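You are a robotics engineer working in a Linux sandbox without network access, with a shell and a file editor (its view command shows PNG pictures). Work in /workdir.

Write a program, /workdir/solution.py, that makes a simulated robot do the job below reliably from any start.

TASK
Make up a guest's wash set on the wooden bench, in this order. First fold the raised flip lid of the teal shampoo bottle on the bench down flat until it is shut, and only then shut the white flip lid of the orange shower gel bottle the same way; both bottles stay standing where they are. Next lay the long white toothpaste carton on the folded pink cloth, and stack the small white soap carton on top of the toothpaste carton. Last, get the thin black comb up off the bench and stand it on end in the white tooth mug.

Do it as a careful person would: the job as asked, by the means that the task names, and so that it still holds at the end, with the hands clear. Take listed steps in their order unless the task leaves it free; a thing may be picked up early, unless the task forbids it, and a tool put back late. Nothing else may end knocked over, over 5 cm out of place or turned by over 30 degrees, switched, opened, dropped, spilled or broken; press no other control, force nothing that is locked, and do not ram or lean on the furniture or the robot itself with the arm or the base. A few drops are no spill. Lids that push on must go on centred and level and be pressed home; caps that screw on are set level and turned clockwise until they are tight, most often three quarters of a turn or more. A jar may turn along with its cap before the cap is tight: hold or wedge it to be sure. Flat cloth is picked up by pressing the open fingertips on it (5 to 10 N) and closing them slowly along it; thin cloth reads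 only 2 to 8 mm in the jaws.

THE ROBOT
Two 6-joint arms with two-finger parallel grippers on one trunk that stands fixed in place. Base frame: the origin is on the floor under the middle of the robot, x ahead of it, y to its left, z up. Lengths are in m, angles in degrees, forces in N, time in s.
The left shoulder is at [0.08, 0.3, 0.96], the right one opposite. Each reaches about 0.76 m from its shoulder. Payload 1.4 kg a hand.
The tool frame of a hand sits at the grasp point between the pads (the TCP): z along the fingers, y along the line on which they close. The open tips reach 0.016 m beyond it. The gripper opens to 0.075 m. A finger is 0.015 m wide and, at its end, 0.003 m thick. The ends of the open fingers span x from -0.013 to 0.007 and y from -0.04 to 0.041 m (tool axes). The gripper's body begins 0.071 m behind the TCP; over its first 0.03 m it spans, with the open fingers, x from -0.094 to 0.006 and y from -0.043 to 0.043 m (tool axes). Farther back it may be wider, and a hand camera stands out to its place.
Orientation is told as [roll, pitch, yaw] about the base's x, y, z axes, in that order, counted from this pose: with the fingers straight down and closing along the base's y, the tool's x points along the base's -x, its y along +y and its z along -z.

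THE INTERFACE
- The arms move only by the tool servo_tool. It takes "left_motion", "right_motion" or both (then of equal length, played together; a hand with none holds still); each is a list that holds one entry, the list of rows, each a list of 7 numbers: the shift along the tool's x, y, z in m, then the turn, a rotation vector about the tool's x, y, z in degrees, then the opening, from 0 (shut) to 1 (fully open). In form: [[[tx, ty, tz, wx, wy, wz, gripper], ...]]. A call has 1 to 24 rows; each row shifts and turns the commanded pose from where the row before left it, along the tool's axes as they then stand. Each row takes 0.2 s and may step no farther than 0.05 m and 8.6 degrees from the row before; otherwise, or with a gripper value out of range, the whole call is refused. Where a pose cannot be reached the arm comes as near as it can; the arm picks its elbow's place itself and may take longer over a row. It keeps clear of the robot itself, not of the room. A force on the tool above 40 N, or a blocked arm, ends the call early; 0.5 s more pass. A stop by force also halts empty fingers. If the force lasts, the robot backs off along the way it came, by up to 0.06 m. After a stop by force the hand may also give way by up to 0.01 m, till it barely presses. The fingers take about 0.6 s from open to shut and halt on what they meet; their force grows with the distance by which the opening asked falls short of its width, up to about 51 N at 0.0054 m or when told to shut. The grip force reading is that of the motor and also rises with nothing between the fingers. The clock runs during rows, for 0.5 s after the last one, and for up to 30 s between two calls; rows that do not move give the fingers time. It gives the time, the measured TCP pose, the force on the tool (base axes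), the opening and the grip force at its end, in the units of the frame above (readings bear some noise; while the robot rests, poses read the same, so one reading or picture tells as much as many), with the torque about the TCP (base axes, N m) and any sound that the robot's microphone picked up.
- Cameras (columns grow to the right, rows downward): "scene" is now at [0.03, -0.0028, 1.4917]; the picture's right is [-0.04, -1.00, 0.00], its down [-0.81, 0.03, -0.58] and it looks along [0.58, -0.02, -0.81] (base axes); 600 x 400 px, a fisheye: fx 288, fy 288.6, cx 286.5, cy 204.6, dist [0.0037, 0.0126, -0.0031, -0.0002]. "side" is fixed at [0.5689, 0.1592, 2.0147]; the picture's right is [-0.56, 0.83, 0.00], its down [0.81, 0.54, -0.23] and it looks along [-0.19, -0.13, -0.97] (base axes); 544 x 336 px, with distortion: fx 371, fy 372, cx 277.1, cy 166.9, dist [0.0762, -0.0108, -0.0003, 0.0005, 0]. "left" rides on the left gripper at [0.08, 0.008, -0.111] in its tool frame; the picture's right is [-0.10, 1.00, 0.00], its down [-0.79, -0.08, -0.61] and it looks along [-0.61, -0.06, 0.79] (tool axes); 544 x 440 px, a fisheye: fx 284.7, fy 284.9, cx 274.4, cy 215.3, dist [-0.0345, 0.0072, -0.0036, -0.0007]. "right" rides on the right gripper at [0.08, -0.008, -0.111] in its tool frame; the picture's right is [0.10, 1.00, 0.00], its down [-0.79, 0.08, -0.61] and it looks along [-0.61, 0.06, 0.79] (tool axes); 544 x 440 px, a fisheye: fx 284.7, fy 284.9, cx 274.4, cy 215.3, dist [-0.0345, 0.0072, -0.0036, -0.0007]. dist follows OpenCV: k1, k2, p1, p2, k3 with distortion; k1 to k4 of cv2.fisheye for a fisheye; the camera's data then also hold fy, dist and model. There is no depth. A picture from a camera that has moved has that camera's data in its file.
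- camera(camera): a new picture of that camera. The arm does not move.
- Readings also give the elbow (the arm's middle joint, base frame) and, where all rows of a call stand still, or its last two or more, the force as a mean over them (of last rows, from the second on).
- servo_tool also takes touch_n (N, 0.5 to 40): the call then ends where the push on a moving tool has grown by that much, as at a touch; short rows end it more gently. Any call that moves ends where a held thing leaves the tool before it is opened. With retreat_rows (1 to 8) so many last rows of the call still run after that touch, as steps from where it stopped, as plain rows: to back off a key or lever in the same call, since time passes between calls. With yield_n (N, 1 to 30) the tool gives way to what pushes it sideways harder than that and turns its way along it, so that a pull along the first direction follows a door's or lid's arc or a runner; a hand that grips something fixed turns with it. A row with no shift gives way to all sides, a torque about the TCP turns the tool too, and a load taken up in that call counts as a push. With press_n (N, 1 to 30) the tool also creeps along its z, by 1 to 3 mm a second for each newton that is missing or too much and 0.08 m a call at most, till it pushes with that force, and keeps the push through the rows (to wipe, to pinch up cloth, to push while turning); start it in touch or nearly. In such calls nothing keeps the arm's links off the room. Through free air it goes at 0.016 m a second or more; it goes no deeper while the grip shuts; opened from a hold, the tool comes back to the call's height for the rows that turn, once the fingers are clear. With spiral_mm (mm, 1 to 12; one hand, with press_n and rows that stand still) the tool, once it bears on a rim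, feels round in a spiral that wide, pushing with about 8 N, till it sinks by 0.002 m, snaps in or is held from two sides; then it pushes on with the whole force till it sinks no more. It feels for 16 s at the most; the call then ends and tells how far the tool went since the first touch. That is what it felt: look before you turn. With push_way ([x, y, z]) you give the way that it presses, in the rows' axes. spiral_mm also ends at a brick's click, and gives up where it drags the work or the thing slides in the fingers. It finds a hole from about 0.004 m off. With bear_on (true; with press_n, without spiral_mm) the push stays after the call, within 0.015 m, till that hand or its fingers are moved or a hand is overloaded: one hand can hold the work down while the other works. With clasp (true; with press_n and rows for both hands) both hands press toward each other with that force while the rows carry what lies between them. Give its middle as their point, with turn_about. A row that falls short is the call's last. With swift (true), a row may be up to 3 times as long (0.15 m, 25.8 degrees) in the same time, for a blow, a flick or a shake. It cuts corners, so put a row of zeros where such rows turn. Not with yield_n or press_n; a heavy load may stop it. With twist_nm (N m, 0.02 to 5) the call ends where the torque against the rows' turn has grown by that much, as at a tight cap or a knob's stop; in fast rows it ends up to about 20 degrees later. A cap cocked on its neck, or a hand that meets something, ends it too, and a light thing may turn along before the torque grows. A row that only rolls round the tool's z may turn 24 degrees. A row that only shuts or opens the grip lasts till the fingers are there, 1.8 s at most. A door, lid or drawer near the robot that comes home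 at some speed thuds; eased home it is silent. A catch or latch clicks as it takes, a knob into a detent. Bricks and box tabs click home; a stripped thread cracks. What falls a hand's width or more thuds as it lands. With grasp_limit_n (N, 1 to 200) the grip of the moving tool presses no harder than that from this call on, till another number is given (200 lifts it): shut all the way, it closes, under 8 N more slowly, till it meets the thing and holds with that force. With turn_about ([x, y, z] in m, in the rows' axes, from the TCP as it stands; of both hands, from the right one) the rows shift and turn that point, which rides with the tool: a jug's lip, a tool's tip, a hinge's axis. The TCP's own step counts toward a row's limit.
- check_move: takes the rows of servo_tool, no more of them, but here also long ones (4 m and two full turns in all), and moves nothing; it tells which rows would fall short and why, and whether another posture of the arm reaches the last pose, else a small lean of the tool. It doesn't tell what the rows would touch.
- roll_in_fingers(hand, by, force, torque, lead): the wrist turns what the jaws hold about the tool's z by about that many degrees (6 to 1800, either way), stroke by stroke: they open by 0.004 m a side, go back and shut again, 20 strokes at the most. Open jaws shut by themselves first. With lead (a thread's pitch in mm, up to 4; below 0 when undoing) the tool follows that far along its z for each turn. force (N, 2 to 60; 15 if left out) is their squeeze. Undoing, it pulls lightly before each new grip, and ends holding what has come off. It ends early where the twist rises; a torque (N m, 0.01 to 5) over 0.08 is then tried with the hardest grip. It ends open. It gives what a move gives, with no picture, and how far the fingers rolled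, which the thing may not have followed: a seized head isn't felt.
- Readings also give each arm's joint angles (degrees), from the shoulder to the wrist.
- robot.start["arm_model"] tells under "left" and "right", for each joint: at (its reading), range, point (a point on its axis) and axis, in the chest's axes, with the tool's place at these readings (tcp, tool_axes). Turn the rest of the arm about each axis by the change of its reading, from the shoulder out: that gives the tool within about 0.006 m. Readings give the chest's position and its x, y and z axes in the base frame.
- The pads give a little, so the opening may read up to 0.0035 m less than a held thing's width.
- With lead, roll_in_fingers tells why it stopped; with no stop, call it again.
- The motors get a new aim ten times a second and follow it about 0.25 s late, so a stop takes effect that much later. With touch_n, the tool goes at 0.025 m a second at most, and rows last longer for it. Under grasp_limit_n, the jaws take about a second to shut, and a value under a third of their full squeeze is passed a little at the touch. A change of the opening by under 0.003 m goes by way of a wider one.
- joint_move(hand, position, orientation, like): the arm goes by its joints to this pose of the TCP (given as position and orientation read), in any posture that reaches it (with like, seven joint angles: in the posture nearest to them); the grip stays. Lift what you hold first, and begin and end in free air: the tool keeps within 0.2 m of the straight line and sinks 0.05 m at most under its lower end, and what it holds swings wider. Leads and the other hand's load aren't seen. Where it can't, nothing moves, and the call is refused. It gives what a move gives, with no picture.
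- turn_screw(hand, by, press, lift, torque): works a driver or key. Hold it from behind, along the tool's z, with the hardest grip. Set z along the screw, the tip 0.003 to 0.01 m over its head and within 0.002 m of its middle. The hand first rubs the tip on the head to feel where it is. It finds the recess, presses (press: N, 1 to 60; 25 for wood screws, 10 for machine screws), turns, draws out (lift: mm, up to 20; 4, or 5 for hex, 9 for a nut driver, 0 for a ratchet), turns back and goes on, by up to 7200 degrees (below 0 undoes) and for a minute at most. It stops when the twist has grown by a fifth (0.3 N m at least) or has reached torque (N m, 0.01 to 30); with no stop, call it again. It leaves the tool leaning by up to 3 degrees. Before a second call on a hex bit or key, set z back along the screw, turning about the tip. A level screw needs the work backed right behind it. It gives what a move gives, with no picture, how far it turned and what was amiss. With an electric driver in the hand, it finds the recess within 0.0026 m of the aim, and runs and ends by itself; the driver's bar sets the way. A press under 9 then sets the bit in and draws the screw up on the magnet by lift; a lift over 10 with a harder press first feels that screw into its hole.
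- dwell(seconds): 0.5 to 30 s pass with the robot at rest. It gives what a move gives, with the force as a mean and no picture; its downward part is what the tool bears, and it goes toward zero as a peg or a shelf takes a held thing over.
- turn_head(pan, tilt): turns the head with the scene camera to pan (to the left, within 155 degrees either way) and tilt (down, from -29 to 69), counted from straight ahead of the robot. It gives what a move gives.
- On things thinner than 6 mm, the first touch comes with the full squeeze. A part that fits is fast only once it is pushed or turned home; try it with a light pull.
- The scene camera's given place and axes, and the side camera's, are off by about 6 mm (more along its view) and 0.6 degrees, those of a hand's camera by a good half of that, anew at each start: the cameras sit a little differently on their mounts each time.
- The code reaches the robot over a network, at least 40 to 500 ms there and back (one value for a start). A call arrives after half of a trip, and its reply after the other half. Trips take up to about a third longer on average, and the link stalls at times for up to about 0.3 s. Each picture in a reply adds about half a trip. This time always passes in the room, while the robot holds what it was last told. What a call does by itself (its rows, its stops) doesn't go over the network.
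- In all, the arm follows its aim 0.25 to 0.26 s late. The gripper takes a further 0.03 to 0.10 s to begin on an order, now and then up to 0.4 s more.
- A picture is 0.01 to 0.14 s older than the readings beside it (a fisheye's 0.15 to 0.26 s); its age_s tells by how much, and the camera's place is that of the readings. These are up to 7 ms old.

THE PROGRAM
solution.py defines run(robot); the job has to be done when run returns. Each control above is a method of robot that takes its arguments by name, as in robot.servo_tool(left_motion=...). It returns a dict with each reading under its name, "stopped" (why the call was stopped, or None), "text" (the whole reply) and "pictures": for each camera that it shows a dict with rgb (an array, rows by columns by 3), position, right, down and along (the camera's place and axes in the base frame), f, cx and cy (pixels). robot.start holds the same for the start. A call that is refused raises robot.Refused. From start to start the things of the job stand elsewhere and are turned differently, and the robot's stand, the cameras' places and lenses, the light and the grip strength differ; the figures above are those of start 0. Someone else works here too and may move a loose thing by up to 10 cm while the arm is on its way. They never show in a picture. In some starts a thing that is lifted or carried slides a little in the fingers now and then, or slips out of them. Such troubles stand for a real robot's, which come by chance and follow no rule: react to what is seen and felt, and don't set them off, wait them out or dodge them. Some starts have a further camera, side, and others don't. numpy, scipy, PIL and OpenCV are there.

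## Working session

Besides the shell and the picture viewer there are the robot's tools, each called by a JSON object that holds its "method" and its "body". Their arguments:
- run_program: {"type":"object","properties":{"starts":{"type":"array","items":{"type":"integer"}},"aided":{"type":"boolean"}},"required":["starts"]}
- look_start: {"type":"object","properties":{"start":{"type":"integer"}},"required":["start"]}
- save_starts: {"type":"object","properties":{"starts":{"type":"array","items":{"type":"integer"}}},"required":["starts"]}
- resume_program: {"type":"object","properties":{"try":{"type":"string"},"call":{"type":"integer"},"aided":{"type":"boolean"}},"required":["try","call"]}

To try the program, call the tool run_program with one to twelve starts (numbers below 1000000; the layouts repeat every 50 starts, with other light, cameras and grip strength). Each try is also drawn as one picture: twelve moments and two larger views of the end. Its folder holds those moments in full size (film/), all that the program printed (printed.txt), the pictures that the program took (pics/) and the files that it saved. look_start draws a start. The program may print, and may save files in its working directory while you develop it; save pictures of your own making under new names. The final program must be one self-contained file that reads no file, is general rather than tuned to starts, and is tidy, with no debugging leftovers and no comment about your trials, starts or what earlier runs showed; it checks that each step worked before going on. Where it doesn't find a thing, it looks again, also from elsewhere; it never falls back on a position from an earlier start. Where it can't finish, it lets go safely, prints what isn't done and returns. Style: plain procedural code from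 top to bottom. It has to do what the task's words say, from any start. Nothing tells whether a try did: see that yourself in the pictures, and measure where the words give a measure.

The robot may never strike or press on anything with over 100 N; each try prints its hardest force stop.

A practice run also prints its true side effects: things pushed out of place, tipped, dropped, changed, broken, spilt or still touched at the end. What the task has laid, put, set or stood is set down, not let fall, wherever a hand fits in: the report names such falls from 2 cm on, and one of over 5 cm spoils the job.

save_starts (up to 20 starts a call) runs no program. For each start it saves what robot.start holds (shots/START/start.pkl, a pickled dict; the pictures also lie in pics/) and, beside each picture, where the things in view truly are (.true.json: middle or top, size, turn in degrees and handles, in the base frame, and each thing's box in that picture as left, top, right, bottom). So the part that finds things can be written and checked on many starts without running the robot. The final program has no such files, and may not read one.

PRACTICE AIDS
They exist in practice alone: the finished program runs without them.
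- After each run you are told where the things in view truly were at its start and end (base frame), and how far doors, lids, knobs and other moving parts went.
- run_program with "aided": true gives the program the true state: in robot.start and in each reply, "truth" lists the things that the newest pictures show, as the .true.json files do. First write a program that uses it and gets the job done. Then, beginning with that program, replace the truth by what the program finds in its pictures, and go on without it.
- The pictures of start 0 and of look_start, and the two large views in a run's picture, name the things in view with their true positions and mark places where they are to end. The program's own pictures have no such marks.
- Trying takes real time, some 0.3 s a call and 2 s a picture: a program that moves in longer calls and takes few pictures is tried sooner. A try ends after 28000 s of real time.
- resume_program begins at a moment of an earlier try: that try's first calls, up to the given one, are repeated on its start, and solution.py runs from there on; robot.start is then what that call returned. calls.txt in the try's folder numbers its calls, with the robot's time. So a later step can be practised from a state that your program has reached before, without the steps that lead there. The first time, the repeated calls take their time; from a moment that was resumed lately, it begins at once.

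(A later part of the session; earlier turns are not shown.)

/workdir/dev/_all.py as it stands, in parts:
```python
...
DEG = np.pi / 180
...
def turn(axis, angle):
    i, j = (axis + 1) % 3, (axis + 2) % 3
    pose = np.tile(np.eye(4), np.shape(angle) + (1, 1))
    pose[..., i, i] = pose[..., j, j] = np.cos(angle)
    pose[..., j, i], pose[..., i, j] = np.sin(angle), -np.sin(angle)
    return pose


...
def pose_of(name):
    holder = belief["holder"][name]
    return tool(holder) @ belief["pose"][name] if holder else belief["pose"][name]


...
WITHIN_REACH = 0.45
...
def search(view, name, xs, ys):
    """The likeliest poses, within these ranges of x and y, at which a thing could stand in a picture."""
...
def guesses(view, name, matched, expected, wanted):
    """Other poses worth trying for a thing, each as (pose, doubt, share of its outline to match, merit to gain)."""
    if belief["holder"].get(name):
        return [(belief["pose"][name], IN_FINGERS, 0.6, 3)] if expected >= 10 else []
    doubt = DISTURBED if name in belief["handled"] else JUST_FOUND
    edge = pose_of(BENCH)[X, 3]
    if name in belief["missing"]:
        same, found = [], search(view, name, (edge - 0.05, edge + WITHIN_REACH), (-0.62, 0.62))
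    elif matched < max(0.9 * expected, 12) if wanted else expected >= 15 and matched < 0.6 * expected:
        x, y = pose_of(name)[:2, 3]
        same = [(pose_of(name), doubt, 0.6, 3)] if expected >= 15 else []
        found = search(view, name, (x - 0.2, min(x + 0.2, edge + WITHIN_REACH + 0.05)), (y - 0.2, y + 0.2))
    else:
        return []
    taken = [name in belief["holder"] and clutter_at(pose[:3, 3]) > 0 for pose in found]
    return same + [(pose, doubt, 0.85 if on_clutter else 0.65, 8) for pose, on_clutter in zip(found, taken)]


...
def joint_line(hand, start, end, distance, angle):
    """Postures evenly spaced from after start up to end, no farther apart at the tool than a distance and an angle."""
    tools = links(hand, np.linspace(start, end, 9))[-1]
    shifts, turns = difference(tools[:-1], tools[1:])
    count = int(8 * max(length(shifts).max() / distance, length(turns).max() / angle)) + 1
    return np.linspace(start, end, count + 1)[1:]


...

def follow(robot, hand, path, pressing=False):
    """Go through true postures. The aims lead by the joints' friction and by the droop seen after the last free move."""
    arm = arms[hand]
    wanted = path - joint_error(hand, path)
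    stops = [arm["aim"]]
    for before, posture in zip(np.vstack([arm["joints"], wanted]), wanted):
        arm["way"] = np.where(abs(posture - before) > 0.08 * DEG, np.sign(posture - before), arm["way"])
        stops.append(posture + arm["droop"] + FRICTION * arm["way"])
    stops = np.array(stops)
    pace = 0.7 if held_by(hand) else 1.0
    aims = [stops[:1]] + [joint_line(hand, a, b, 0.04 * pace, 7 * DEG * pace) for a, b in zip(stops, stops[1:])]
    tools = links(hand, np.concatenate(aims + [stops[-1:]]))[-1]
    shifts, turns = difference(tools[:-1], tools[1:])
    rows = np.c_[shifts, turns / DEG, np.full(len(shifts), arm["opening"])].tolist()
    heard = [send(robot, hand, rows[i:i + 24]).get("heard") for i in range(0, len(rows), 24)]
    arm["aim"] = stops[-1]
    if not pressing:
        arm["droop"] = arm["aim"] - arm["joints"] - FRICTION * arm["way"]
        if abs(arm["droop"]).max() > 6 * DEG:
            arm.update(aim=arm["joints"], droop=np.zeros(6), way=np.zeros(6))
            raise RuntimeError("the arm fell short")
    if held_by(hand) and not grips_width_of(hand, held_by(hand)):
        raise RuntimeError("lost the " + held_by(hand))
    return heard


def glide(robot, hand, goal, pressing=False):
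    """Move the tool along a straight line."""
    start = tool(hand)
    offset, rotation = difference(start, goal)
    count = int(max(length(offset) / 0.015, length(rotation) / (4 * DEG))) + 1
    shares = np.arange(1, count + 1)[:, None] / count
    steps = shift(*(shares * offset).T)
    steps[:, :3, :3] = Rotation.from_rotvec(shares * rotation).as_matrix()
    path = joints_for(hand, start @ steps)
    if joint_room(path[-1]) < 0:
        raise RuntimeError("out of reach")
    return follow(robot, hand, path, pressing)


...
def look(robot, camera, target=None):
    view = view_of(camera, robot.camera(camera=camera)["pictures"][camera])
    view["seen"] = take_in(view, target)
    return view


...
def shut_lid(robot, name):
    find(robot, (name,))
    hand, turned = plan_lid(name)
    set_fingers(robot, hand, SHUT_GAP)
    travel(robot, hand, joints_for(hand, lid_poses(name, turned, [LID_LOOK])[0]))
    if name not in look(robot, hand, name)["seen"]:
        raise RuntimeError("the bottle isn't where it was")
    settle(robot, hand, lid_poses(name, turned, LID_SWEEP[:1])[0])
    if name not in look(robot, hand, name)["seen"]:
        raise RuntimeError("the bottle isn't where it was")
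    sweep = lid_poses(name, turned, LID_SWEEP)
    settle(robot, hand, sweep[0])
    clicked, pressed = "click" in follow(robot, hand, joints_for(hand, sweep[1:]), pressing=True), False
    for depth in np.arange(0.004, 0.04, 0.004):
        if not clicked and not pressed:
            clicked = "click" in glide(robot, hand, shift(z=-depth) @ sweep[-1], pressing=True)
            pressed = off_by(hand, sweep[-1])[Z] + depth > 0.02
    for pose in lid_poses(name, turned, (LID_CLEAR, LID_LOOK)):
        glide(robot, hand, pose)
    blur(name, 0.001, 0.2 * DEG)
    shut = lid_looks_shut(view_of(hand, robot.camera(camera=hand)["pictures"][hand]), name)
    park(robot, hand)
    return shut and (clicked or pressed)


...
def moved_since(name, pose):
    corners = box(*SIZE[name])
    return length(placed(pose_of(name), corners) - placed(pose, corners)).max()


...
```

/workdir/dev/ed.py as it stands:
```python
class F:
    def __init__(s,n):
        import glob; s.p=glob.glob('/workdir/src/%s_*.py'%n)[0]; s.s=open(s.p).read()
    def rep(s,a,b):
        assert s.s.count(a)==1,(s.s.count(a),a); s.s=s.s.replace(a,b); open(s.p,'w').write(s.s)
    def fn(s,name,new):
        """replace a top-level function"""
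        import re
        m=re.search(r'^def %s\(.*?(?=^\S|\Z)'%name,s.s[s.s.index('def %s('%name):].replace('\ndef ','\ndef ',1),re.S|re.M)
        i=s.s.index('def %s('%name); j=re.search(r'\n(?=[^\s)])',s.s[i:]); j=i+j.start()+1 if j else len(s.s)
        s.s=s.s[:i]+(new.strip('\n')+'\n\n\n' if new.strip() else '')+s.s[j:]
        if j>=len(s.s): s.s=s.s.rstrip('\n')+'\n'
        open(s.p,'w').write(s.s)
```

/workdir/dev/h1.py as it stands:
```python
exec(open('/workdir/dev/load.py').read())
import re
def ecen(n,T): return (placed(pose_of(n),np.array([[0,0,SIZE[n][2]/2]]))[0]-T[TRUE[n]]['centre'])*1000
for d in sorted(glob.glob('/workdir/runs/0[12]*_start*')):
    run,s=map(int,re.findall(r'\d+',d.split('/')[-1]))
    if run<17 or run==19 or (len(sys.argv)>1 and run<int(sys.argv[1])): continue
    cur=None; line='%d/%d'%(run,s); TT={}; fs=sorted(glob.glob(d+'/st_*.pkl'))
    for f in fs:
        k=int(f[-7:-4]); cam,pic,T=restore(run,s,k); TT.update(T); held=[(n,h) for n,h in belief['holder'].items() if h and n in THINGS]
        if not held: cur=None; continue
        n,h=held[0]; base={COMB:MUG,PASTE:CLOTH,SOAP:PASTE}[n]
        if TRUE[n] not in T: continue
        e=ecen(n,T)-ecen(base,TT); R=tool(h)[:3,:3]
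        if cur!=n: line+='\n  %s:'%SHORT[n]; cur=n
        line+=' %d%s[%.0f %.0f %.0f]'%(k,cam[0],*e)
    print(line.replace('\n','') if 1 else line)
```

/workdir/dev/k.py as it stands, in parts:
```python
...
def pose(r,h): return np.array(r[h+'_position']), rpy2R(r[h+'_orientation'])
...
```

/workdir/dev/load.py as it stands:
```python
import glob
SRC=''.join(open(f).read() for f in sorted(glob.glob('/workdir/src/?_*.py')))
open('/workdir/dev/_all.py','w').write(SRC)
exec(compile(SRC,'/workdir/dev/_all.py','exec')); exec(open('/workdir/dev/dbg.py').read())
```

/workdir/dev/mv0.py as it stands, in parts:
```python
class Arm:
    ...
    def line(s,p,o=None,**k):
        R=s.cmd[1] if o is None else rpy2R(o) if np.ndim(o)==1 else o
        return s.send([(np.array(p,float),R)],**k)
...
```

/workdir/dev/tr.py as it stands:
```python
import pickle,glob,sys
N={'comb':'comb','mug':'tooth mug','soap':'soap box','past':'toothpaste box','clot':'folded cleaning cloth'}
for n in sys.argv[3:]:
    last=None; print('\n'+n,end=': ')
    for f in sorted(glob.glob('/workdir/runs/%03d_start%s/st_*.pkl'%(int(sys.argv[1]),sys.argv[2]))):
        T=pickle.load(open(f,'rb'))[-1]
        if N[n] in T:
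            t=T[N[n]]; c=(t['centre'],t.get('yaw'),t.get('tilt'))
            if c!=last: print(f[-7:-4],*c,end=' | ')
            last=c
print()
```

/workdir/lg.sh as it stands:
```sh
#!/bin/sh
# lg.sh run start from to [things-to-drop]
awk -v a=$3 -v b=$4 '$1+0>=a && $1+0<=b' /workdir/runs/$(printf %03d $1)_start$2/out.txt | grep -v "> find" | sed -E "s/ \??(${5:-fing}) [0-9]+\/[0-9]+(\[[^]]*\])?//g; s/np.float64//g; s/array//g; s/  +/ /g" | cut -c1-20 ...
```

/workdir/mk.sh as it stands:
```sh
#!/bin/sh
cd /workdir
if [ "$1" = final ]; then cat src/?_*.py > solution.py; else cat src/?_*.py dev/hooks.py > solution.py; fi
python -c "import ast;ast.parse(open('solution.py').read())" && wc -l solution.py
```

```bash
cd /workdir && ./lg.sh 21 36 112 200 'teal|oran|fing|past|soap|clot'; export OPENBLAS_NUM_THREADS=1; python dev/h1.py 21
```

```text
113 look r f3 mug 37/43[1 3 1] comb 60/73[1 1 -1 0d] 
114 = settle (([-0.3, -0.6, -0.9]), (0.3))
115 look r f1 mug 32/35[1 3 1] comb 87/92[1 1 -2 0d] 
116 = settle (([ 0.1, 0.5, -0.5]), (0.2))
118 = bear_down (True, ([-0.6, -0.8, -0.7]))
119 = set_fingers r 0.000 -> 0.0391
121 = settle (([-0.1, 0.5, -0.8]), (0.4))
122 look r f2 mug 21/28[1 3 1] comb 60/70[1 2 -0 1d] 
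122 > set_down right comb
122 = free_path ('r', 3, ([ 1., 17., 57., 52., -43., -26.]))
125 look s f2 ?mug 7/10[1 3 1] ?comb 6/11[2 2 -2] 
126 look r f2 comb 11/12[-7 -7 1] 
127 = settle (([-0.1, -0. , 1. ]), (0.3))
132 = bear_down (True, ([3.1, 1.7, 2.2]))
133 = set_fingers r 0.075 -> 0.0750
134 = free_path ('r', 1, ([-70., 0., 85., 85., 0., 0.]))
136 look s f4 ?mug 4/4[-2 3 1] MISSING comb
136 = comb_in_mug False
136 = free_path ('r', 1, ([ 5., -6., 86., 62., -12., -9.]))
138 look r f6 mug 33/35[-2 3 1] MISSING comb
138 = comb_in_mug True
138 = free_path ('r', 1, ([-70., 0., 85., 85., 0., 0.]))
139 # -> True cpu 65
21/22  past: 59l[7 -3 11] 61s[8 -4 7] 62l[1 1 9]  soap: 89l[1 4 -1] 91s[1 1 5] 92l[1 1 5]  comb: 113r[7 1 1] 116s[-4 -7 -1] 117r[3 -3 0]
21/31  past: 63l[1 -1 1] 66s[5 -4 -1] 67l[6 -1 0]  soap: 98l[0 -1 1] 100s[-1 1 1] 101l[1 -0 0]  comb: 145r[-3 -7 0] 148s[-2 -1 -2] 149r[-2 -0 -2]
21/35  past: 66l[-3 0 4] 68s[-5 -4 3] 69l[-4 -1 5]  soap: 92l[1 -0 -2] 94s[1 0 -0] 95l[1 -0 -1]  comb: 120r[-1 -1 -1] 123s[-8 -3 2] 124r[-6 2 2]
21/36  past: 63l[-2 -3 1] 65s[1 -4 -1] 66l[2 -0 -0]  soap: 88l[1 0 0] 90s[0 1 1] 91l[1 -0 -1]  comb: 122r[1 -2 -1] 125s[1 0 -2] 126r[1 -1 -2]
21/4  past: 84l[3 2 -2] 86s[3 1 2] 87l[4 2 2]  soap: 110l[-0 1 -1] 112s[-0 -1 2] 113l[-0 -1 2]  comb: 181r[0 1 1] 184s[-3 -2 1] 185r[-2 -1 1]
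```

```bash
cd /workdir && sed -n '134,139p;155,160p;173,176p' runs/021_start4/calls.txt | cut -c1-600; ls runs/021_start4 | grep -v -E "^(ov|st)_"; grep -h "force on the tool" runs/0[12]*_start*/out.txt | grep TROUBLE | cut -c1-300 | sed -E 's/\(the readings.*measured one//' | head -20; grep -l "force on the tool" runs/0[12]*_start*/out.txt
```

```text
134 314.7 s servo_tool
135 315.0 s camera
136 316.6 s servo_tool
137 317.9 s servo_tool
138 319.8 s servo_tool
139 322.3 s servo_tool
155 383.8 s servo_tool
156 384.1 s camera
157 386.6 s servo_tool
158 387.8 s servo_tool
159 389.6 s servo_tool
160 392.6 s servo_tool
173 446.9 s camera
174 448.9 s servo_tool
175 450.1 s servo_tool
176 452.1 s servo_tool
calls.txt
film
film.png
out.txt
pics
printed.txt
solution.py
189 TROUBLE stopped in row 2 (right hand): the force on the tool passed its limit at 40 N  ['stand_comb', 'transfer', 'pick_up', 'bear_down', 'glide', 'follow', 'send']
158 TROUBLE stopped in row 2 (right hand): the force on the tool passed its limit at 40 N  ['stand_comb', 'transfer', 'pick_up', 'bear_down', 'glide', 'follow', 'send']
runs/018_start20/out.txt
runs/021_start4/out.txt
```

```bash
cd /workdir && cat > /tmp/e7.py <<'EOF'
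exec(open('/workdir/dev/ed.py').read())
c=F('c'); e=F('e'); f=F('f')
c.rep('''        found = search(view, name, (x - 0.2, min(x + 0.2, edge + WITHIN_REACH + 0.05)), (y - 0.2, y + 0.2))
''','''        found = search(view, name, (x - 0.2, min(x + 0.2, edge + WITHIN_REACH + 0.05)), (y - 0.2, y + 0.2))
        found = [pose @ turn(Z, np.pi * (pose[:3, X] @ pose_of(name)[:3, X] < 0)) for pose in found]
''')
e.rep('def follow(robot, hand, path, pressing=False):','def follow(robot, hand, path, pressing=False, stride=0.04):')
e.rep('joint_line(hand, a, b, 0.04 * pace, 7 * DEG * pace)','joint_line(hand, a, b, stride * pace, 7 * DEG * pace)')
e.rep('''    """Move the tool along a straight line."""''','''    """Move the tool along a straight line; slowly, if it may come to press on something."""''')
e.rep('return follow(robot, hand, path, pressing)','return follow(robot, hand, path, pressing, 0.004 if pressing else 0.04)')
f.rep('''        if name not in look(robot, hand, name)["seen"]:
            raise RuntimeError("the " + name + " isn't where it was")
        if moved_since(name, planned) > 0.012:''','''        if name not in look(robot, hand, name)["seen"] or moved_since(name, planned) > 0.03:
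            raise RuntimeError("the " + name + " isn't where it was")
        if moved_since(name, planned) > 0.012:''')
EOF
python /tmp/e7.py; ./mk.sh
```

```text
1609 solution.py
```

{"method": "run_program", "body": {"starts": [10,13,14,18,19,23,27,28], "aided": true}}

```text
start 10: the program ran to its end; ended at 325 s after 153 calls; force stops 0; side effects: none; picture: runs/022_start10/film.png
truly, at the start (base frame, m): shampoo bottle flip lid middle [0.478, -0.2, 1.064], turned to 110.0 degrees (shut 0.0, open 150.0); shower gel bottle flip lid middle [0.48, -0.08, 1.044], turned to 110.0 degrees (shut 0.0, open 150.0); toothpaste box middle [0.499, 0.382, 0.869], turned 123.0 degrees; folded cleaning cloth middle [0.619, 0.153, 0.86], turned 122.0 degrees; soap box middle [0.403, 0.078, 0.867], turned 89.0 degrees; comb middle [0.409, -0.169, 0.852], turned 82.0 degrees; tooth mug middle [0.625, -0.393, 0.9], turned 82.0 degrees; shampoo bottle middle [0.51, -0.2, 0.947], turned 90.0 degrees; shower gel bottle middle [0.51, -0.08, 0.938], turned 90.0 degrees; soap pump head middle [0.71, -0.21, 0.864], slid to -0.0 (shut 0.0, open 0.012); cleaning cupboard drawer middle [0.681, 0.39, 0.729], slid to 0.0 (shut 0.0, open 0.575); sponge middle [0.72, -0.44, 0.866]; soap pump middle [0.742, -0.141, 0.866], turned -30.0 degrees; soap refill bottle middle [0.81, 0.26, 0.951], turned -100.0 degrees; soap bottle middle [0.72, -0.02, 0.906], turned -90.0 degrees; right soap cupboard door middle [0.437, -0.234, 0.461], turned to 0.0 degrees (shut 0.0, open 108.0)
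truly, at the end (base frame, m): shampoo bottle flip lid middle [0.51, -0.2, 1.05], turned to -0.0 degrees (shut 0.0, open 150.0); shower gel bottle flip lid middle [0.51, -0.08, 1.03], turned to -0.0 degrees (shut 0.0, open 150.0); toothpaste box middle [0.617, 0.151, 0.889], turned 161.0 degrees; folded cleaning cloth middle [0.619, 0.153, 0.86], turned 122.0 degrees; soap box middle [0.619, 0.153, 0.925], turned 161.0 degrees; comb middle [0.607, -0.392, 0.941], turned -3.0 degrees; tooth mug middle [0.625, -0.393, 0.9], turned 82.0 degrees
truly, parts that move: shampoo bottle flip lid turns from 0 (shut) to 150 (open) degrees: 110 at the start, -0 to 110 on the way, -0 at the end; shower gel bottle flip lid turns from 0 (shut) to 150 (open) degrees: 110 at the start, -0 to 110 on the way, -0 at the end; soap pump head slides from 0 (shut) to 12 (open) mm: -0 at the start, -0 to -0 on the way, -0 at the end; cleaning cupboard drawer slides from 0 (shut) to 575 (open) mm: 0 at the start, 0 to 0 on the way, 0 at the end; right soap cupboard door turns from 0 (shut) to 108 (open) degrees: 0 at the start, 0 to 0 on the way, 0 at the end; top drawer chest drawer slides from 0 (shut) to 575 (open) mm: 0 at the start, 0 to 0 on the way, 0 at the end; left soap cupboard door turns from 0 (shut) to 108 (open) degrees: 0 at the start, 0 to 0 on the way, 0 at the end; pump sleeve turns from 0 (shut) to 360 (open) degrees: 0 at the start, 0 to 0 on the way, 0 at the end
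The wash set is made up.

start 13: the program ran to its end; ended at 276 s after 136 calls; force stops 0; side effects: none; picture: runs/022_start13/film.png
truly, at the start (base frame, m): shampoo bottle flip lid middle [0.478, -0.15, 1.064], turned to 110.0 degrees (shut 0.0, open 150.0); shower gel bottle flip lid middle [0.48, -0.03, 1.044], turned to 110.0 degrees (shut 0.0, open 150.0); toothpaste box middle [0.455, 0.408, 0.869], turned -101.0 degrees; folded cleaning cloth middle [0.567, 0.181, 0.86], turned 84.0 degrees; soap box middle [0.415, 0.15, 0.867], turned 90.0 degrees; comb middle [0.42, -0.07, 0.852], turned 90.0 degrees; tooth mug middle [0.561, -0.309, 0.9], turned 138.0 degrees; shampoo bottle middle [0.51, -0.15, 0.947], turned 90.0 degrees; shower gel bottle middle [0.51, -0.03, 0.938], turned 90.0 degrees; sponge middle [0.72, -0.39, 0.866]; soap pump head middle [0.71, -0.16, 0.864], slid to -0.0 (shut 0.0, open 0.012); cleaning cupboard drawer middle [0.681, 0.44, 0.729], slid to 0.0 (shut 0.0, open 0.575); soap pump middle [0.742, -0.091, 0.866], turned -30.0 degrees; top drawer chest drawer middle [0.681, -0.56, 0.728], slid to 0.0 (shut 0.0, open 0.575); soap refill bottle middle [0.81, 0.31, 0.951], turned -100.0 degrees; soap bottle middle [0.72, 0.03, 0.906], turned -90.0 degrees
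truly, at the end (base frame, m): shampoo bottle flip lid middle [0.51, -0.15, 1.05], turned to -0.0 degrees (shut 0.0, open 150.0); shower gel bottle flip lid middle [0.51, -0.03, 1.03], turned to -0.0 degrees (shut 0.0, open 150.0); toothpaste box middle [0.566, 0.183, 0.889], turned 164.0 degrees; folded cleaning cloth middle [0.567, 0.181, 0.86], turned 84.0 degrees; soap box middle [0.557, 0.187, 0.925], turned 164.0 degrees; comb middle [0.546, -0.319, 0.941], turned 35.0 degrees; tooth mug middle [0.561, -0.309, 0.9], turned 139.0 degrees
truly, parts that move: shampoo bottle flip lid turns from 0 (shut) to 150 (open) degrees: 110 at the start, -0 to 110 on the way, -0 at the end; shower gel bottle flip lid turns from 0 (shut) to 150 (open) degrees: 110 at the start, -0 to 110 on the way, -0 at the end; soap pump head slides from 0 (shut) to 12 (open) mm: -0 at the start, -0 to -0 on the way, -0 at the end; cleaning cupboard drawer slides from 0 (shut) to 575 (open) mm: 0 at the start, 0 to 0 on the way, 0 at the end; top drawer chest drawer slides from 0 (shut) to 575 (open) mm: 0 at the start, 0 to 0 on the way, 0 at the end; right soap cupboard door turns from 0 (shut) to 108 (open) degrees: 0 at the start, 0 to 0 on the way, 0 at the end; pump sleeve turns from 0 (shut) to 360 (open) degrees: -0 at the start, -0 to -0 on the way, -0 at the end; left soap cupboard door turns from 0 (shut) to 108 (open) degrees: 0 at the start, 0 to 0 on the way, 0 at the end
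The wash set is made up.

start 14: the program ran to its end; ended at 296 s after 132 calls; force stops 0; side effects: none; picture: runs/022_start14/film.png
truly, at the start (base frame, m): shampoo bottle flip lid middle [0.478, -0.1, 1.064], turned to 110.0 degrees (shut 0.0, open 150.0); shower gel bottle flip lid middle [0.48, 0.02, 1.044], turned to 110.0 degrees (shut 0.0, open 150.0); toothpaste box middle [0.499, 0.462, 0.869], turned -3.0 degrees; folded cleaning cloth middle [0.597, 0.311, 0.86], turned 101.0 degrees; soap box middle [0.415, 0.2, 0.867], turned 90.0 degrees; comb middle [0.423, -0.049, 0.852], turned -93.0 degrees; tooth mug middle [0.519, -0.332, 0.9], turned 80.0 degrees; shampoo bottle middle [0.51, -0.1, 0.947], turned 90.0 degrees; shower gel bottle middle [0.51, 0.02, 0.938], turned 90.0 degrees; cleaning cupboard drawer middle [0.681, 0.49, 0.729], slid to 0.0 (shut 0.0, open 0.575); soap bottle middle [0.72, 0.08, 0.906], turned -90.0 degrees; sponge middle [0.72, -0.34, 0.866]; soap refill bottle middle [0.81, 0.36, 0.951], turned -100.0 degrees; soap pump head middle [0.71, -0.11, 0.864], slid to -0.0 (shut 0.0, open 0.012); bottle cap middle [0.81, 0.36, 1.048], turned -100.0 degrees
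truly, at the end (base frame, m): shampoo bottle flip lid middle [0.51, -0.1, 1.05], turned to -0.0 degrees (shut 0.0, open 150.0); shower gel bottle flip lid middle [0.51, 0.02, 1.03], turned to -0.0 degrees (shut 0.0, open 150.0); toothpaste box middle [0.596, 0.311, 0.889], turned 1.0 degrees; folded cleaning cloth middle [0.597, 0.311, 0.86], turned 101.0 degrees; soap box middle [0.599, 0.311, 0.925], turned -179.0 degrees; comb middle [0.504, -0.342, 0.941], turned -148.0 degrees; tooth mug middle [0.519, -0.332, 0.9], turned 80.0 degrees
truly, parts that move: shampoo bottle flip lid turns from 0 (shut) to 150 (open) degrees: 110 at the start, -0 to 110 on the way, -0 at the end; shower gel bottle flip lid turns from 0 (shut) to 150 (open) degrees: 110 at the start, -0 to 110 on the way, -0 at the end; cleaning cupboard drawer slides from 0 (shut) to 575 (open) mm: 0 at the start, 0 to 0 on the way, 0 at the end; soap pump head slides from 0 (shut) to 12 (open) mm: -0 at the start, -0 to -0 on the way, -0 at the end; left soap cupboard door turns from 0 (shut) to 108 (open) degrees: 0 at the start, 0 to 0 on the way, 0 at the end; right soap cupboard door turns from 0 (shut) to 108 (open) degrees: 0 at the start, 0 to 0 on the way, 0 at the end; top drawer chest drawer slides from 0 (shut) to 575 (open) mm: 0 at the start, 0 to 0 on the way, 0 at the end
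The wash set is made up.

start 18: the program ran to its end; ended at 344 s after 157 calls; force stops 0; side effects: none; picture: runs/022_start18/film.png
truly, at the start (base frame, m): shampoo bottle flip lid middle [0.478, -0.15, 1.064], turned to 110.0 degrees (shut 0.0, open 150.0); shower gel bottle flip lid middle [0.48, -0.03, 1.044], turned to 110.0 degrees (shut 0.0, open 150.0); toothpaste box middle [0.513, 0.436, 0.869], turned 86.0 degrees; folded cleaning cloth middle [0.604, 0.179, 0.86], turned 88.0 degrees; soap box middle [0.43, 0.105, 0.867], turned 36.0 degrees; comb middle [0.42, -0.07, 0.852], turned 90.0 degrees; tooth mug middle [0.588, -0.296, 0.9], turned 140.0 degrees; shampoo bottle middle [0.51, -0.15, 0.947], turned 90.0 degrees; shower gel bottle middle [0.51, -0.03, 0.938], turned 90.0 degrees; sponge middle [0.72, -0.39, 0.866]; soap pump head middle [0.71, -0.16, 0.864], slid to -0.0 (shut 0.0, open 0.012); cleaning cupboard drawer middle [0.681, 0.44, 0.729], slid to 0.0 (shut 0.0, open 0.575); soap pump middle [0.742, -0.091, 0.866], turned -30.0 degrees; top drawer chest drawer middle [0.681, -0.56, 0.728], slid to 0.0 (shut 0.0, open 0.575); soap refill bottle middle [0.81, 0.31, 0.951], turned -100.0 degrees; soap bottle middle [0.72, 0.03, 0.906], turned -90.0 degrees
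truly, at the end (base frame, m): shampoo bottle flip lid middle [0.51, -0.15, 1.05], turned to -0.0 degrees (shut 0.0, open 150.0); shower gel bottle flip lid middle [0.51, -0.03, 1.03], turned to -0.0 degrees (shut 0.0, open 150.0); toothpaste box middle [0.6, 0.179, 0.889], turned -21.0 degrees; folded cleaning cloth middle [0.604, 0.179, 0.86], turned 88.0 degrees; soap box middle [0.603, 0.18, 0.925], turned -21.0 degrees; comb middle [0.605, -0.289, 0.941], turned -159.0 degrees; tooth mug middle [0.588, -0.296, 0.9], turned 140.0 degrees
truly, parts that move: shampoo bottle flip lid turns from 0 (shut) to 150 (open) degrees: 110 at the start, -0 to 110 on the way, -0 at the end; shower gel bottle flip lid turns from 0 (shut) to 150 (open) degrees: 110 at the start, -0 to 110 on the way, -0 at the end; soap pump head slides from 0 (shut) to 12 (open) mm: -0 at the start, -0 to -0 on the way, -0 at the end; cleaning cupboard drawer slides from 0 (shut) to 575 (open) mm: 0 at the start, 0 to 0 on the way, 0 at the end; top drawer chest drawer slides from 0 (shut) to 575 (open) mm: 0 at the start, 0 to 0 on the way, 0 at the end; right soap cupboard door turns from 0 (shut) to 108 (open) degrees: 0 at the start, 0 to 0 on the way, 0 at the end; pump sleeve turns from 0 (shut) to 360 (open) degrees: -0 at the start, -0 to -0 on the way, -0 at the end; left soap cupboard door turns from 0 (shut) to 108 (open) degrees: 0 at the start, 0 to 0 on the way, 0 at the end
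Trouble at 84 the soap carton isn't where it was
Trouble at 123 stopped in row 4 (right hand): the held thing left the tool; the commanded pose is now the measured one
The wash set is made up.

start 19: the program ran to its end; ended at 286 s after 145 calls; force stops 0; side effects: none; picture: runs/022_start19/film.png
truly, at the start (base frame, m): shampoo bottle flip lid middle [0.478, -0.15, 1.064], turned to 110.0 degrees (shut 0.0, open 150.0); shower gel bottle flip lid middle [0.48, -0.03, 1.044], turned to 110.0 degrees (shut 0.0, open 150.0); toothpaste box middle [0.481, 0.381, 0.869], turned -36.0 degrees; folded cleaning cloth middle [0.55, 0.17, 0.86], turned 90.0 degrees; soap box middle [0.415, 0.15, 0.867], turned 90.0 degrees; comb middle [0.423, -0.059, 0.852], turned 80.0 degrees; tooth mug middle [0.597, -0.311, 0.9], turned -167.0 degrees; shampoo bottle middle [0.51, -0.15, 0.947], turned 90.0 degrees; shower gel bottle middle [0.51, -0.03, 0.938], turned 90.0 degrees; sponge middle [0.72, -0.39, 0.866]; soap pump head middle [0.71, -0.16, 0.864], slid to -0.0 (shut 0.0, open 0.012); cleaning cupboard drawer middle [0.681, 0.44, 0.729], slid to 0.0 (shut 0.0, open 0.575); soap pump middle [0.742, -0.091, 0.866], turned -30.0 degrees; soap refill bottle middle [0.81, 0.31, 0.951], turned -100.0 degrees; top drawer chest drawer middle [0.681, -0.56, 0.728], slid to 0.0 (shut 0.0, open 0.575); soap bottle middle [0.72, 0.03, 0.906], turned -90.0 degrees
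truly, at the end (base frame, m): shampoo bottle flip lid middle [0.51, -0.15, 1.05], turned to -0.0 degrees (shut 0.0, open 150.0); shower gel bottle flip lid middle [0.51, -0.03, 1.03], turned to -0.0 degrees (shut 0.0, open 150.0); toothpaste box middle [0.549, 0.171, 0.889], turned -40.0 degrees; folded cleaning cloth middle [0.55, 0.17, 0.86], turned 90.0 degrees; soap box middle [0.553, 0.174, 0.925], turned 141.0 degrees; comb middle [0.579, -0.313, 0.941], turned 6.0 degrees; tooth mug middle [0.597, -0.311, 0.9], turned -167.0 degrees
truly, parts that move: shampoo bottle flip lid turns from 0 (shut) to 150 (open) degrees: 110 at the start, -0 to 110 on the way, -0 at the end; shower gel bottle flip lid turns from 0 (shut) to 150 (open) degrees: 110 at the start, -0 to 110 on the way, -0 at the end; soap pump head slides from 0 (shut) to 12 (open) mm: -0 at the start, -0 to -0 on the way, -0 at the end; cleaning cupboard drawer slides from 0 (shut) to 575 (open) mm: 0 at the start, 0 to 0 on the way, 0 at the end; top drawer chest drawer slides from 0 (shut) to 575 (open) mm: 0 at the start, 0 to 0 on the way, 0 at the end; right soap cupboard door turns from 0 (shut) to 108 (open) degrees: 0 at the start, 0 to 0 on the way, 0 at the end; pump sleeve turns from 0 (shut) to 360 (open) degrees: -0 at the start, -0 to -0 on the way, -0 at the end; left soap cupboard door turns from 0 (shut) to 108 (open) degrees: 0 at the start, 0 to 0 on the way, 0 at the end
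The wash set is made up.

start 23: the program ran to its end; ended at 286 s after 135 calls; force stops 0; side effects: none; picture: runs/022_start23/film.png
truly, at the start (base frame, m): shampoo bottle flip lid middle [0.478, -0.15, 1.064], turned to 110.0 degrees (shut 0.0, open 150.0); shower gel bottle flip lid middle [0.48, -0.03, 1.044], turned to 110.0 degrees (shut 0.0, open 150.0); toothpaste box middle [0.492, 0.384, 0.869], turned -140.0 degrees; folded cleaning cloth middle [0.602, 0.195, 0.86], turned 89.0 degrees; soap box middle [0.415, 0.15, 0.867], turned 90.0 degrees; comb middle [0.401, -0.131, 0.852], turned 90.0 degrees; tooth mug middle [0.613, -0.216, 0.9], turned 165.0 degrees; shampoo bottle middle [0.51, -0.15, 0.947], turned 90.0 degrees; shower gel bottle middle [0.51, -0.03, 0.938], turned 90.0 degrees; sponge middle [0.72, -0.39, 0.866]; soap pump head middle [0.71, -0.16, 0.864], slid to -0.0 (shut 0.0, open 0.012); soap pump middle [0.742, -0.091, 0.866], turned -30.0 degrees; top drawer chest drawer middle [0.681, -0.56, 0.728], slid to 0.0 (shut 0.0, open 0.575); basin plug middle [0.71, -0.59, 0.863], turned 90.0 degrees; cleaning cupboard drawer middle [0.681, 0.44, 0.729], slid to 0.0 (shut 0.0, open 0.575); right soap cupboard door middle [0.437, -0.184, 0.461], turned to 0.0 degrees (shut 0.0, open 108.0)
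truly, at the end (base frame, m): shampoo bottle flip lid middle [0.51, -0.15, 1.05], turned to -0.0 degrees (shut 0.0, open 150.0); shower gel bottle flip lid middle [0.51, -0.03, 1.03], turned to -0.0 degrees (shut 0.0, open 150.0); toothpaste box middle [0.6, 0.197, 0.889], turned 159.0 degrees; folded cleaning cloth middle [0.602, 0.195, 0.86], turned 89.0 degrees; soap box middle [0.602, 0.198, 0.925], turned 160.0 degrees; comb middle [0.632, -0.206, 0.945], turned -150.0 degrees; tooth mug middle [0.613, -0.216, 0.9], turned 165.0 degrees
truly, parts that move: shampoo bottle flip lid turns from 0 (shut) to 150 (open) degrees: 110 at the start, -0 to 110 on the way, -0 at the end; shower gel bottle flip lid turns from 0 (shut) to 150 (open) degrees: 110 at the start, -0 to 110 on the way, -0 at the end; soap pump head slides from 0 (shut) to 12 (open) mm: -0 at the start, -0 to -0 on the way, -0 at the end; top drawer chest drawer slides from 0 (shut) to 575 (open) mm: 0 at the start, 0 to 0 on the way, 0 at the end; cleaning cupboard drawer slides from 0 (shut) to 575 (open) mm: 0 at the start, 0 to 0 on the way, 0 at the end; right soap cupboard door turns from 0 (shut) to 108 (open) degrees: 0 at the start, 0 to 0 on the way, 0 at the end; left soap cupboard door turns from 0 (shut) to 108 (open) degrees: 0 at the start, 0 to 0 on the way, 0 at the end
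The wash set is made up.

start 27: the program ran to its end; ended at 315 s after 132 calls; force stops 0; side effects: none; picture: runs/022_start27/film.png
truly, at the start (base frame, m): shampoo bottle flip lid middle [0.478, -0.15, 1.064], turned to 110.0 degrees (shut 0.0, open 150.0); shower gel bottle flip lid middle [0.48, -0.03, 1.044], turned to 110.0 degrees (shut 0.0, open 150.0); toothpaste box middle [0.485, 0.388, 0.869], turned 142.0 degrees; folded cleaning cloth middle [0.626, 0.176, 0.86], turned -78.0 degrees; soap box middle [0.423, 0.199, 0.867], turned 86.0 degrees; comb middle [0.416, -0.148, 0.852], turned -84.0 degrees; tooth mug middle [0.635, -0.22, 0.9], turned -134.0 degrees; shampoo bottle middle [0.51, -0.15, 0.947], turned 90.0 degrees; shower gel bottle middle [0.51, -0.03, 0.938], turned 90.0 degrees; sponge middle [0.72, -0.39, 0.866]; soap pump head middle [0.71, -0.16, 0.864], slid to -0.0 (shut 0.0, open 0.012); cleaning cupboard drawer middle [0.681, 0.44, 0.729], slid to 0.0 (shut 0.0, open 0.575); soap pump middle [0.742, -0.091, 0.866], turned -30.0 degrees; soap refill bottle middle [0.81, 0.31, 0.951], turned -100.0 degrees; top drawer chest drawer middle [0.681, -0.56, 0.728], slid to 0.0 (shut 0.0, open 0.575); soap bottle middle [0.72, 0.03, 0.906], turned -90.0 degrees
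truly, at the end (base frame, m): shampoo bottle flip lid middle [0.51, -0.15, 1.05], turned to -0.0 degrees (shut 0.0, open 150.0); shower gel bottle flip lid middle [0.51, -0.03, 1.03], turned to -0.0 degrees (shut 0.0, open 150.0); toothpaste box middle [0.63, 0.174, 0.889], turned 162.0 degrees; folded cleaning cloth middle [0.626, 0.176, 0.86], turned -78.0 degrees; soap box middle [0.621, 0.176, 0.925], turned 162.0 degrees; comb middle [0.618, -0.226, 0.941], turned -162.0 degrees; tooth mug middle [0.635, -0.22, 0.9], turned -134.0 degrees
truly, parts that move: shampoo bottle flip lid turns from 0 (shut) to 150 (open) degrees: 110 at the start, -0 to 110 on the way, -0 at the end; shower gel bottle flip lid turns from 0 (shut) to 150 (open) degrees: 110 at the start, -0 to 110 on the way, -0 at the end; soap pump head slides from 0 (shut) to 12 (open) mm: -0 at the start, -0 to -0 on the way, -0 at the end; cleaning cupboard drawer slides from 0 (shut) to 575 (open) mm: 0 at the start, 0 to 0 on the way, 0 at the end; top drawer chest drawer slides from 0 (shut) to 575 (open) mm: 0 at the start, 0 to 0 on the way, 0 at the end; right soap cupboard door turns from 0 (shut) to 108 (open) degrees: 0 at the start, 0 to 0 on the way, 0 at the end; left soap cupboard door turns from 0 (shut) to 108 (open) degrees: 0 at the start, 0 to 0 on the way, 0 at the end
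The wash set is made up.

start 28: the program ran to its end; ended at 322 s after 154 calls; force stops 0; side effects: none; picture: runs/022_start28/film.png
truly, at the start (base frame, m): shampoo bottle flip lid middle [0.578, -0.15, 1.064], turned to 110.0 degrees (shut 0.0, open 150.0); shower gel bottle flip lid middle [0.58, -0.03, 1.044], turned to 110.0 degrees (shut 0.0, open 150.0); toothpaste box middle [0.662, 0.419, 0.869], turned -111.0 degrees; folded cleaning cloth middle [0.67, 0.168, 0.86], turned -163.0 degrees; soap box middle [0.515, 0.15, 0.867], turned 90.0 degrees; comb middle [0.53, -0.104, 0.852], turned 91.0 degrees; tooth mug middle [0.568, -0.333, 0.9], turned 8.0 degrees; shampoo bottle middle [0.61, -0.15, 0.947], turned 90.0 degrees; shower gel bottle middle [0.61, -0.03, 0.938], turned 90.0 degrees; sponge middle [0.82, -0.39, 0.866]; cleaning cupboard drawer middle [0.781, 0.44, 0.729], slid to 0.0 (shut 0.0, open 0.575); soap pump head middle [0.81, -0.16, 0.864], slid to -0.0 (shut 0.0, open 0.012)
truly, at the end (base frame, m): shampoo bottle flip lid middle [0.61, -0.15, 1.05], turned to -0.0 degrees (shut 0.0, open 150.0); shower gel bottle flip lid middle [0.61, -0.03, 1.03], turned to -0.0 degrees (shut 0.0, open 150.0); toothpaste box middle [0.671, 0.166, 0.889], turned 148.0 degrees; folded cleaning cloth middle [0.67, 0.168, 0.86], turned -163.0 degrees; soap box middle [0.673, 0.168, 0.925], turned 148.0 degrees; comb middle [0.553, -0.343, 0.941], turned 32.0 degrees; tooth mug middle [0.568, -0.333, 0.9], turned 8.0 degrees; hand towel middle [-0.198, 0.782, 1.02], its own corners [[-0.342, 0.766, 0.868], [-0.057, 0.769, 0.871], [-0.061, 0.801, 0.898], [-0.338, 0.792, 0.9]], 7% lying open
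truly, parts that move: shampoo bottle flip lid turns from 0 (shut) to 150 (open) degrees: 110 at the start, -0 to 110 on the way, -0 at the end; shower gel bottle flip lid turns from 0 (shut) to 150 (open) degrees: 110 at the start, -0 to 110 on the way, -0 at the end; cleaning cupboard drawer slides from 0 (shut) to 575 (open) mm: 0 at the start, 0 to 0 on the way, 0 at the end; soap pump head slides from 0 (shut) to 12 (open) mm: -0 at the start, -0 to -0 on the way, -0 at the end; pump sleeve turns from 0 (shut) to 360 (open) degrees: -0 at the start, -0 to -0 on the way, -0 at the end; left soap cupboard door turns from 0 (shut) to 108 (open) degrees: 0 at the start, 0 to 0 on the way, 0 at the end; right soap cupboard door turns from 0 (shut) to 108 (open) degrees: 0 at the start, 0 to 0 on the way, 0 at the end; top drawer chest drawer slides from 0 (shut) to 575 (open) mm: 0 at the start, 0 to 0 on the way, 0 at the end
Trouble at 57 the fingers came down on something
The wash set is made up.
```

```bash
cd /workdir; ./lg.sh 22 28 44 85 'teal|oran|fing|comb|mug'; python dev/tr.py 22 28 toothpaste| tail -3; ./lg.sh 22 18 78 100 'teal|oran|fing|comb|mug'; export OPENBLAS_NUM_THREADS=1; python dev/h1.py 22
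```

```text
 44 = lid_looks_shut (True, [(48, 80), (68, 71)], -0.0)
 44 = free_path ('r', 1, ([-70., 0., 85., 85., 0., 0.]))
 46 # -> True cpu 3
 46 # lay_carton toothpaste carton
 47 look s f5 clot 33/37[11 0 -0 1d] past 31/37[10 2 0 -0d] soap 36/36[10 0 -0 0d] 
 47 > pick_up past
 47 = plan_transfer [67.2 42.1] 69: 6.5 left x-30 yaw-24 roll0 lean48 False
 48 = set_fingers l 0.075 -> 0.0750
 48 = free_path ('l', 1, ([ -0., 41., 52., 49., -32., -34.]))
 50 look l f5 clot 22/27[11 0 -0 1d] past 54/65[10 3 0 -0d] 
 53 = settle (([-1.6, 0.7, -4. ]), (0.6))
 54 look l f5 clot 14/20[10 0 -0 1d] past 59/71[9 3 0 -0d] 
 55 = settle (([ 0.5, -0.2, -1.7]), (0.4))
 57 TROUBLE the fingers came down on something ['lay_carton', 'transfer', 'pick_up']
 57 # g
 57 > clear_hands
 58 = free_path ('l', 1, ([70., 0., 85., 85., 0., 0.]))
 59 # -> None cpu 0
 59 # lay_carton toothpaste carton
 60 look s f5 clot 34/37[10 0 -0 1d] past 31/37[9 3 0 -0d] soap 36/36[10 1 -0 0d] 
 60 > pick_up past
 60 = plan_transfer [67.2 42.2] 69: 6.5 left x-30 yaw-24 roll0 lean48 False
 61 = set_fingers l 0.075 -> 0.0750
 61 = free_path ('l', 1, ([ -0., 41., 52., 49., -32., -34.]))
 63 look l f5 clot 20/25[10 -0 -0 1d] past 60/69[9 3 0 -0d] 
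 65 = settle (([ 1. , -1.3, -0.1]), (0.2))
 66 look l f5 clot 14/20[10 -0 -0 1d] past 61/74[9 3 0 -0d] 
 69 = settle (([-1.4, 0.2, -1.2]), (0.8))
 72 = set_fingers l 0.000 -> 0.0414
 76 = settle (([0.7, 2.4, 4.9]), (0.5))
 77 look l f2 ?clot 4/7[10 -0 -0 1d] past 60/60[8 5 4 -1d] 
 77 > set_down left past
 77 = free_path ('l', 2, ([-7., 48., 44., 44., 19., 17.]))
 79 look s f2 clot 21/21[10 0 -0 1d] past 25/27[8 0 5 -0d] soap 36/36[9 1 -0 0d] 
 80 look l f2 clot 67/76[8 1 -0 1d] past 60/63[7 3 3 -0d] soap 21/23[7 2 -0 0d] 
 82 = settle (([-0.8, -0.4, 0. ]), (0.3))
 85 = settle (([-0.5, -1.7, 0.9]), (0.3))

toothpaste:  78 look l f1 clot 75/78[-2 -5 -0 -0d] past 68/73[0 -5 1 -1d] ?soap 5/11[-2 -4 0 -1d] 
 78 = free_path ('l', 1, ([70., 0., 85., 85., 0., 0.]))
 80 look s f1 clot 29/32[-2 -5 -0 -0d] past 36/37[-0 -5 1 -1d] soap 32/35[-2 -4 0 -1d] 
 80 = rests_on (np.True_, 'past', ([ 0.3, -1.9, 21.4]))
 80 = rests_on (np.True_, 'past', ([ 0.3, -1.9, 21.4]))
 80 # -> True cpu 6
 80 # lay_carton soap carton
 81 look s f1 clot 30/32[-2 -5 -0 -0d] past 36/37[-1 -5 1 -1d] soap 32/35[-2 -4 0 -1d] 
 81 > pick_up soap
 81 = plan_transfer [42.8 10.1] 35: 0.8 left x0 yaw-0 roll0 lean42 False
 82 = set_fingers l 0.075 -> 0.0749
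 82 = free_path ('l', 1, ([-45., 19., 79., 73., -41., -76.]))
 84 look l f3 clot 22/23[-3 -5 -0 -0d] past 37/40[-1 -5 0 -1d] soap 57/62[-3 -5 0 0d] 
 84 TROUBLE the soap carton isn't where it was ['lay_carton', 'transfer', 'pick_up']
 84 # g
 84 > clear_hands
 85 = free_path ('l', 1, ([70., 0., 85., 85., 0., 0.]))
 86 # -> None cpu 0
 86 # lay_carton soap carton
 87 look s f3 clot 28/29[-3 -5 -0 -0d] past 36/37[-1 -5 0 -1d] soap 29/36[-3 -5 0 0d] 
 87 > pick_up soap
 87 = plan_transfer [44.9 7.9] 36: 0.9 left x0 yaw-0 roll0 lean42 False
 88 = set_fingers l 0.075 -> 0.0749
 88 = free_path ('l', 1, ([-45., 26., 69., 77., -41., -78.]))
 90 look l f1 clot 18/18[-3 -5 -0 -0d] past 36/46[-1 -5 -0 -1d] soap 60/64[-3 -5 1 -0d] 
 91 = settle (([ 0.2, 1. , -0.5]), (0.2))
 92 look l f1 ?clot 3/4[-3 -5 -1 -0d] past 31/31[-1 -5 -0 -1d] soap 71/77[-3 -5 1 -1d] 
 92 = settle (([ 0.4, 0.6, -0.7]), (0.3))
 95 = set_fingers l 0.000 -> 0.0608
 97 = settle (([-0.4, -0.6, -0.3]), (0.3))
 98 look l f2 ?clot 3/5[-3 -5 -1 -0d] soap 52/54[-4 -6 1 -1d] 
 98 > set_down left soap
 98 = free_path ('l', 2, ([-12., 37., 54., 48., 7., 8.]))
100 look s f1 clot 18/20[-2 -5 -1 -0d] past 25/27[-0 -5 -0 -1d] ?soap 3/3[-2 -4 4 -1d] 
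22/10  past: 76l[5 -0 -1] 78s[4 -1 2] 79l[4 1 0]  soap: 107l[-1 4 -1] 109s[0 -0 1] 110l[0 -1 0]  comb: 139r[3 4 2] 142s[-2 0 1] 143r[-2 1 1]
22/13  past: 62l[4 1 -2] 64s[3 -3 2] 65l[4 -0 2]  soap: 91l[-1 2 -3] 93s[1 1 2] 94l[1 1 2]  comb: 120r[2 1 1] 123s[-2 -2 -3] 124r[-2 -1 -3]
22/14  past: 63l[1 1 4] 65s[1 -1 1] 66l[1 0 1]  soap: 88l[1 -0 -3] 90s[1 1 1] 91l[1 1 1]  comb: 118r[-2 1 1] 121s[1 -3 -2] 122r[2 -1 -2]
22/18  past: 63l[3 0 2] 66s[3 -4 -1] 67l[4 -1 0]  soap: 98l[-3 -1 -1] 100s[-2 1 4] 101l[-2 1 4]  comb: 141r[3 1 0] 144s[-2 -1 -2] 145r[-2 0 -1]
22/19  past: 63l[3 -1 1] 65s[3 -3 1] 66l[4 -1 2]  soap: 101l[-2 -8 3] 103s[1 -0 -1] 104l[1 -1 -2]  comb: 131r[-4 1 2] 134s[-2 -1 -1] 135r[-2 -0 -1]
22/23  past: 67l[1 -1 -1] 69s[4 -5 1] 70l[5 -2 1]  soap: 94l[-0 4 -1] 96s[1 -2 -0] 97l[-0 -2 -1]  comb: 121r[1 1 3] 124s[3 -1 -0] 125r[3 -2 -1]
22/27  past: 66l[-2 4 1] 68s[1 -0 2] 69l[1 2 1]  soap: 91l[1 5 22] 93s[-0 -1 2] 94l[-0 -3 1]  comb: 117r[2 1 1] 120s[-3 -2 -2] 121r[-3 -0 -2]
22/28  past: 77l[-2 5 12] 79s[-3 -5 3] 80l[-2 -0 5]  soap: 111l[-1 0 1] 113s[-4 -0 0] 114l[-2 -2 -0]  comb: 140r[-4 -4 1] 143s[-1 1 2] 144r[-1 0 1]Traceback (most recent call last):
  File "/workdir/dev/tr.py", line 7, in <module>
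    if N[n] in T:
       ~^^^
KeyError: 'toothpaste'
```

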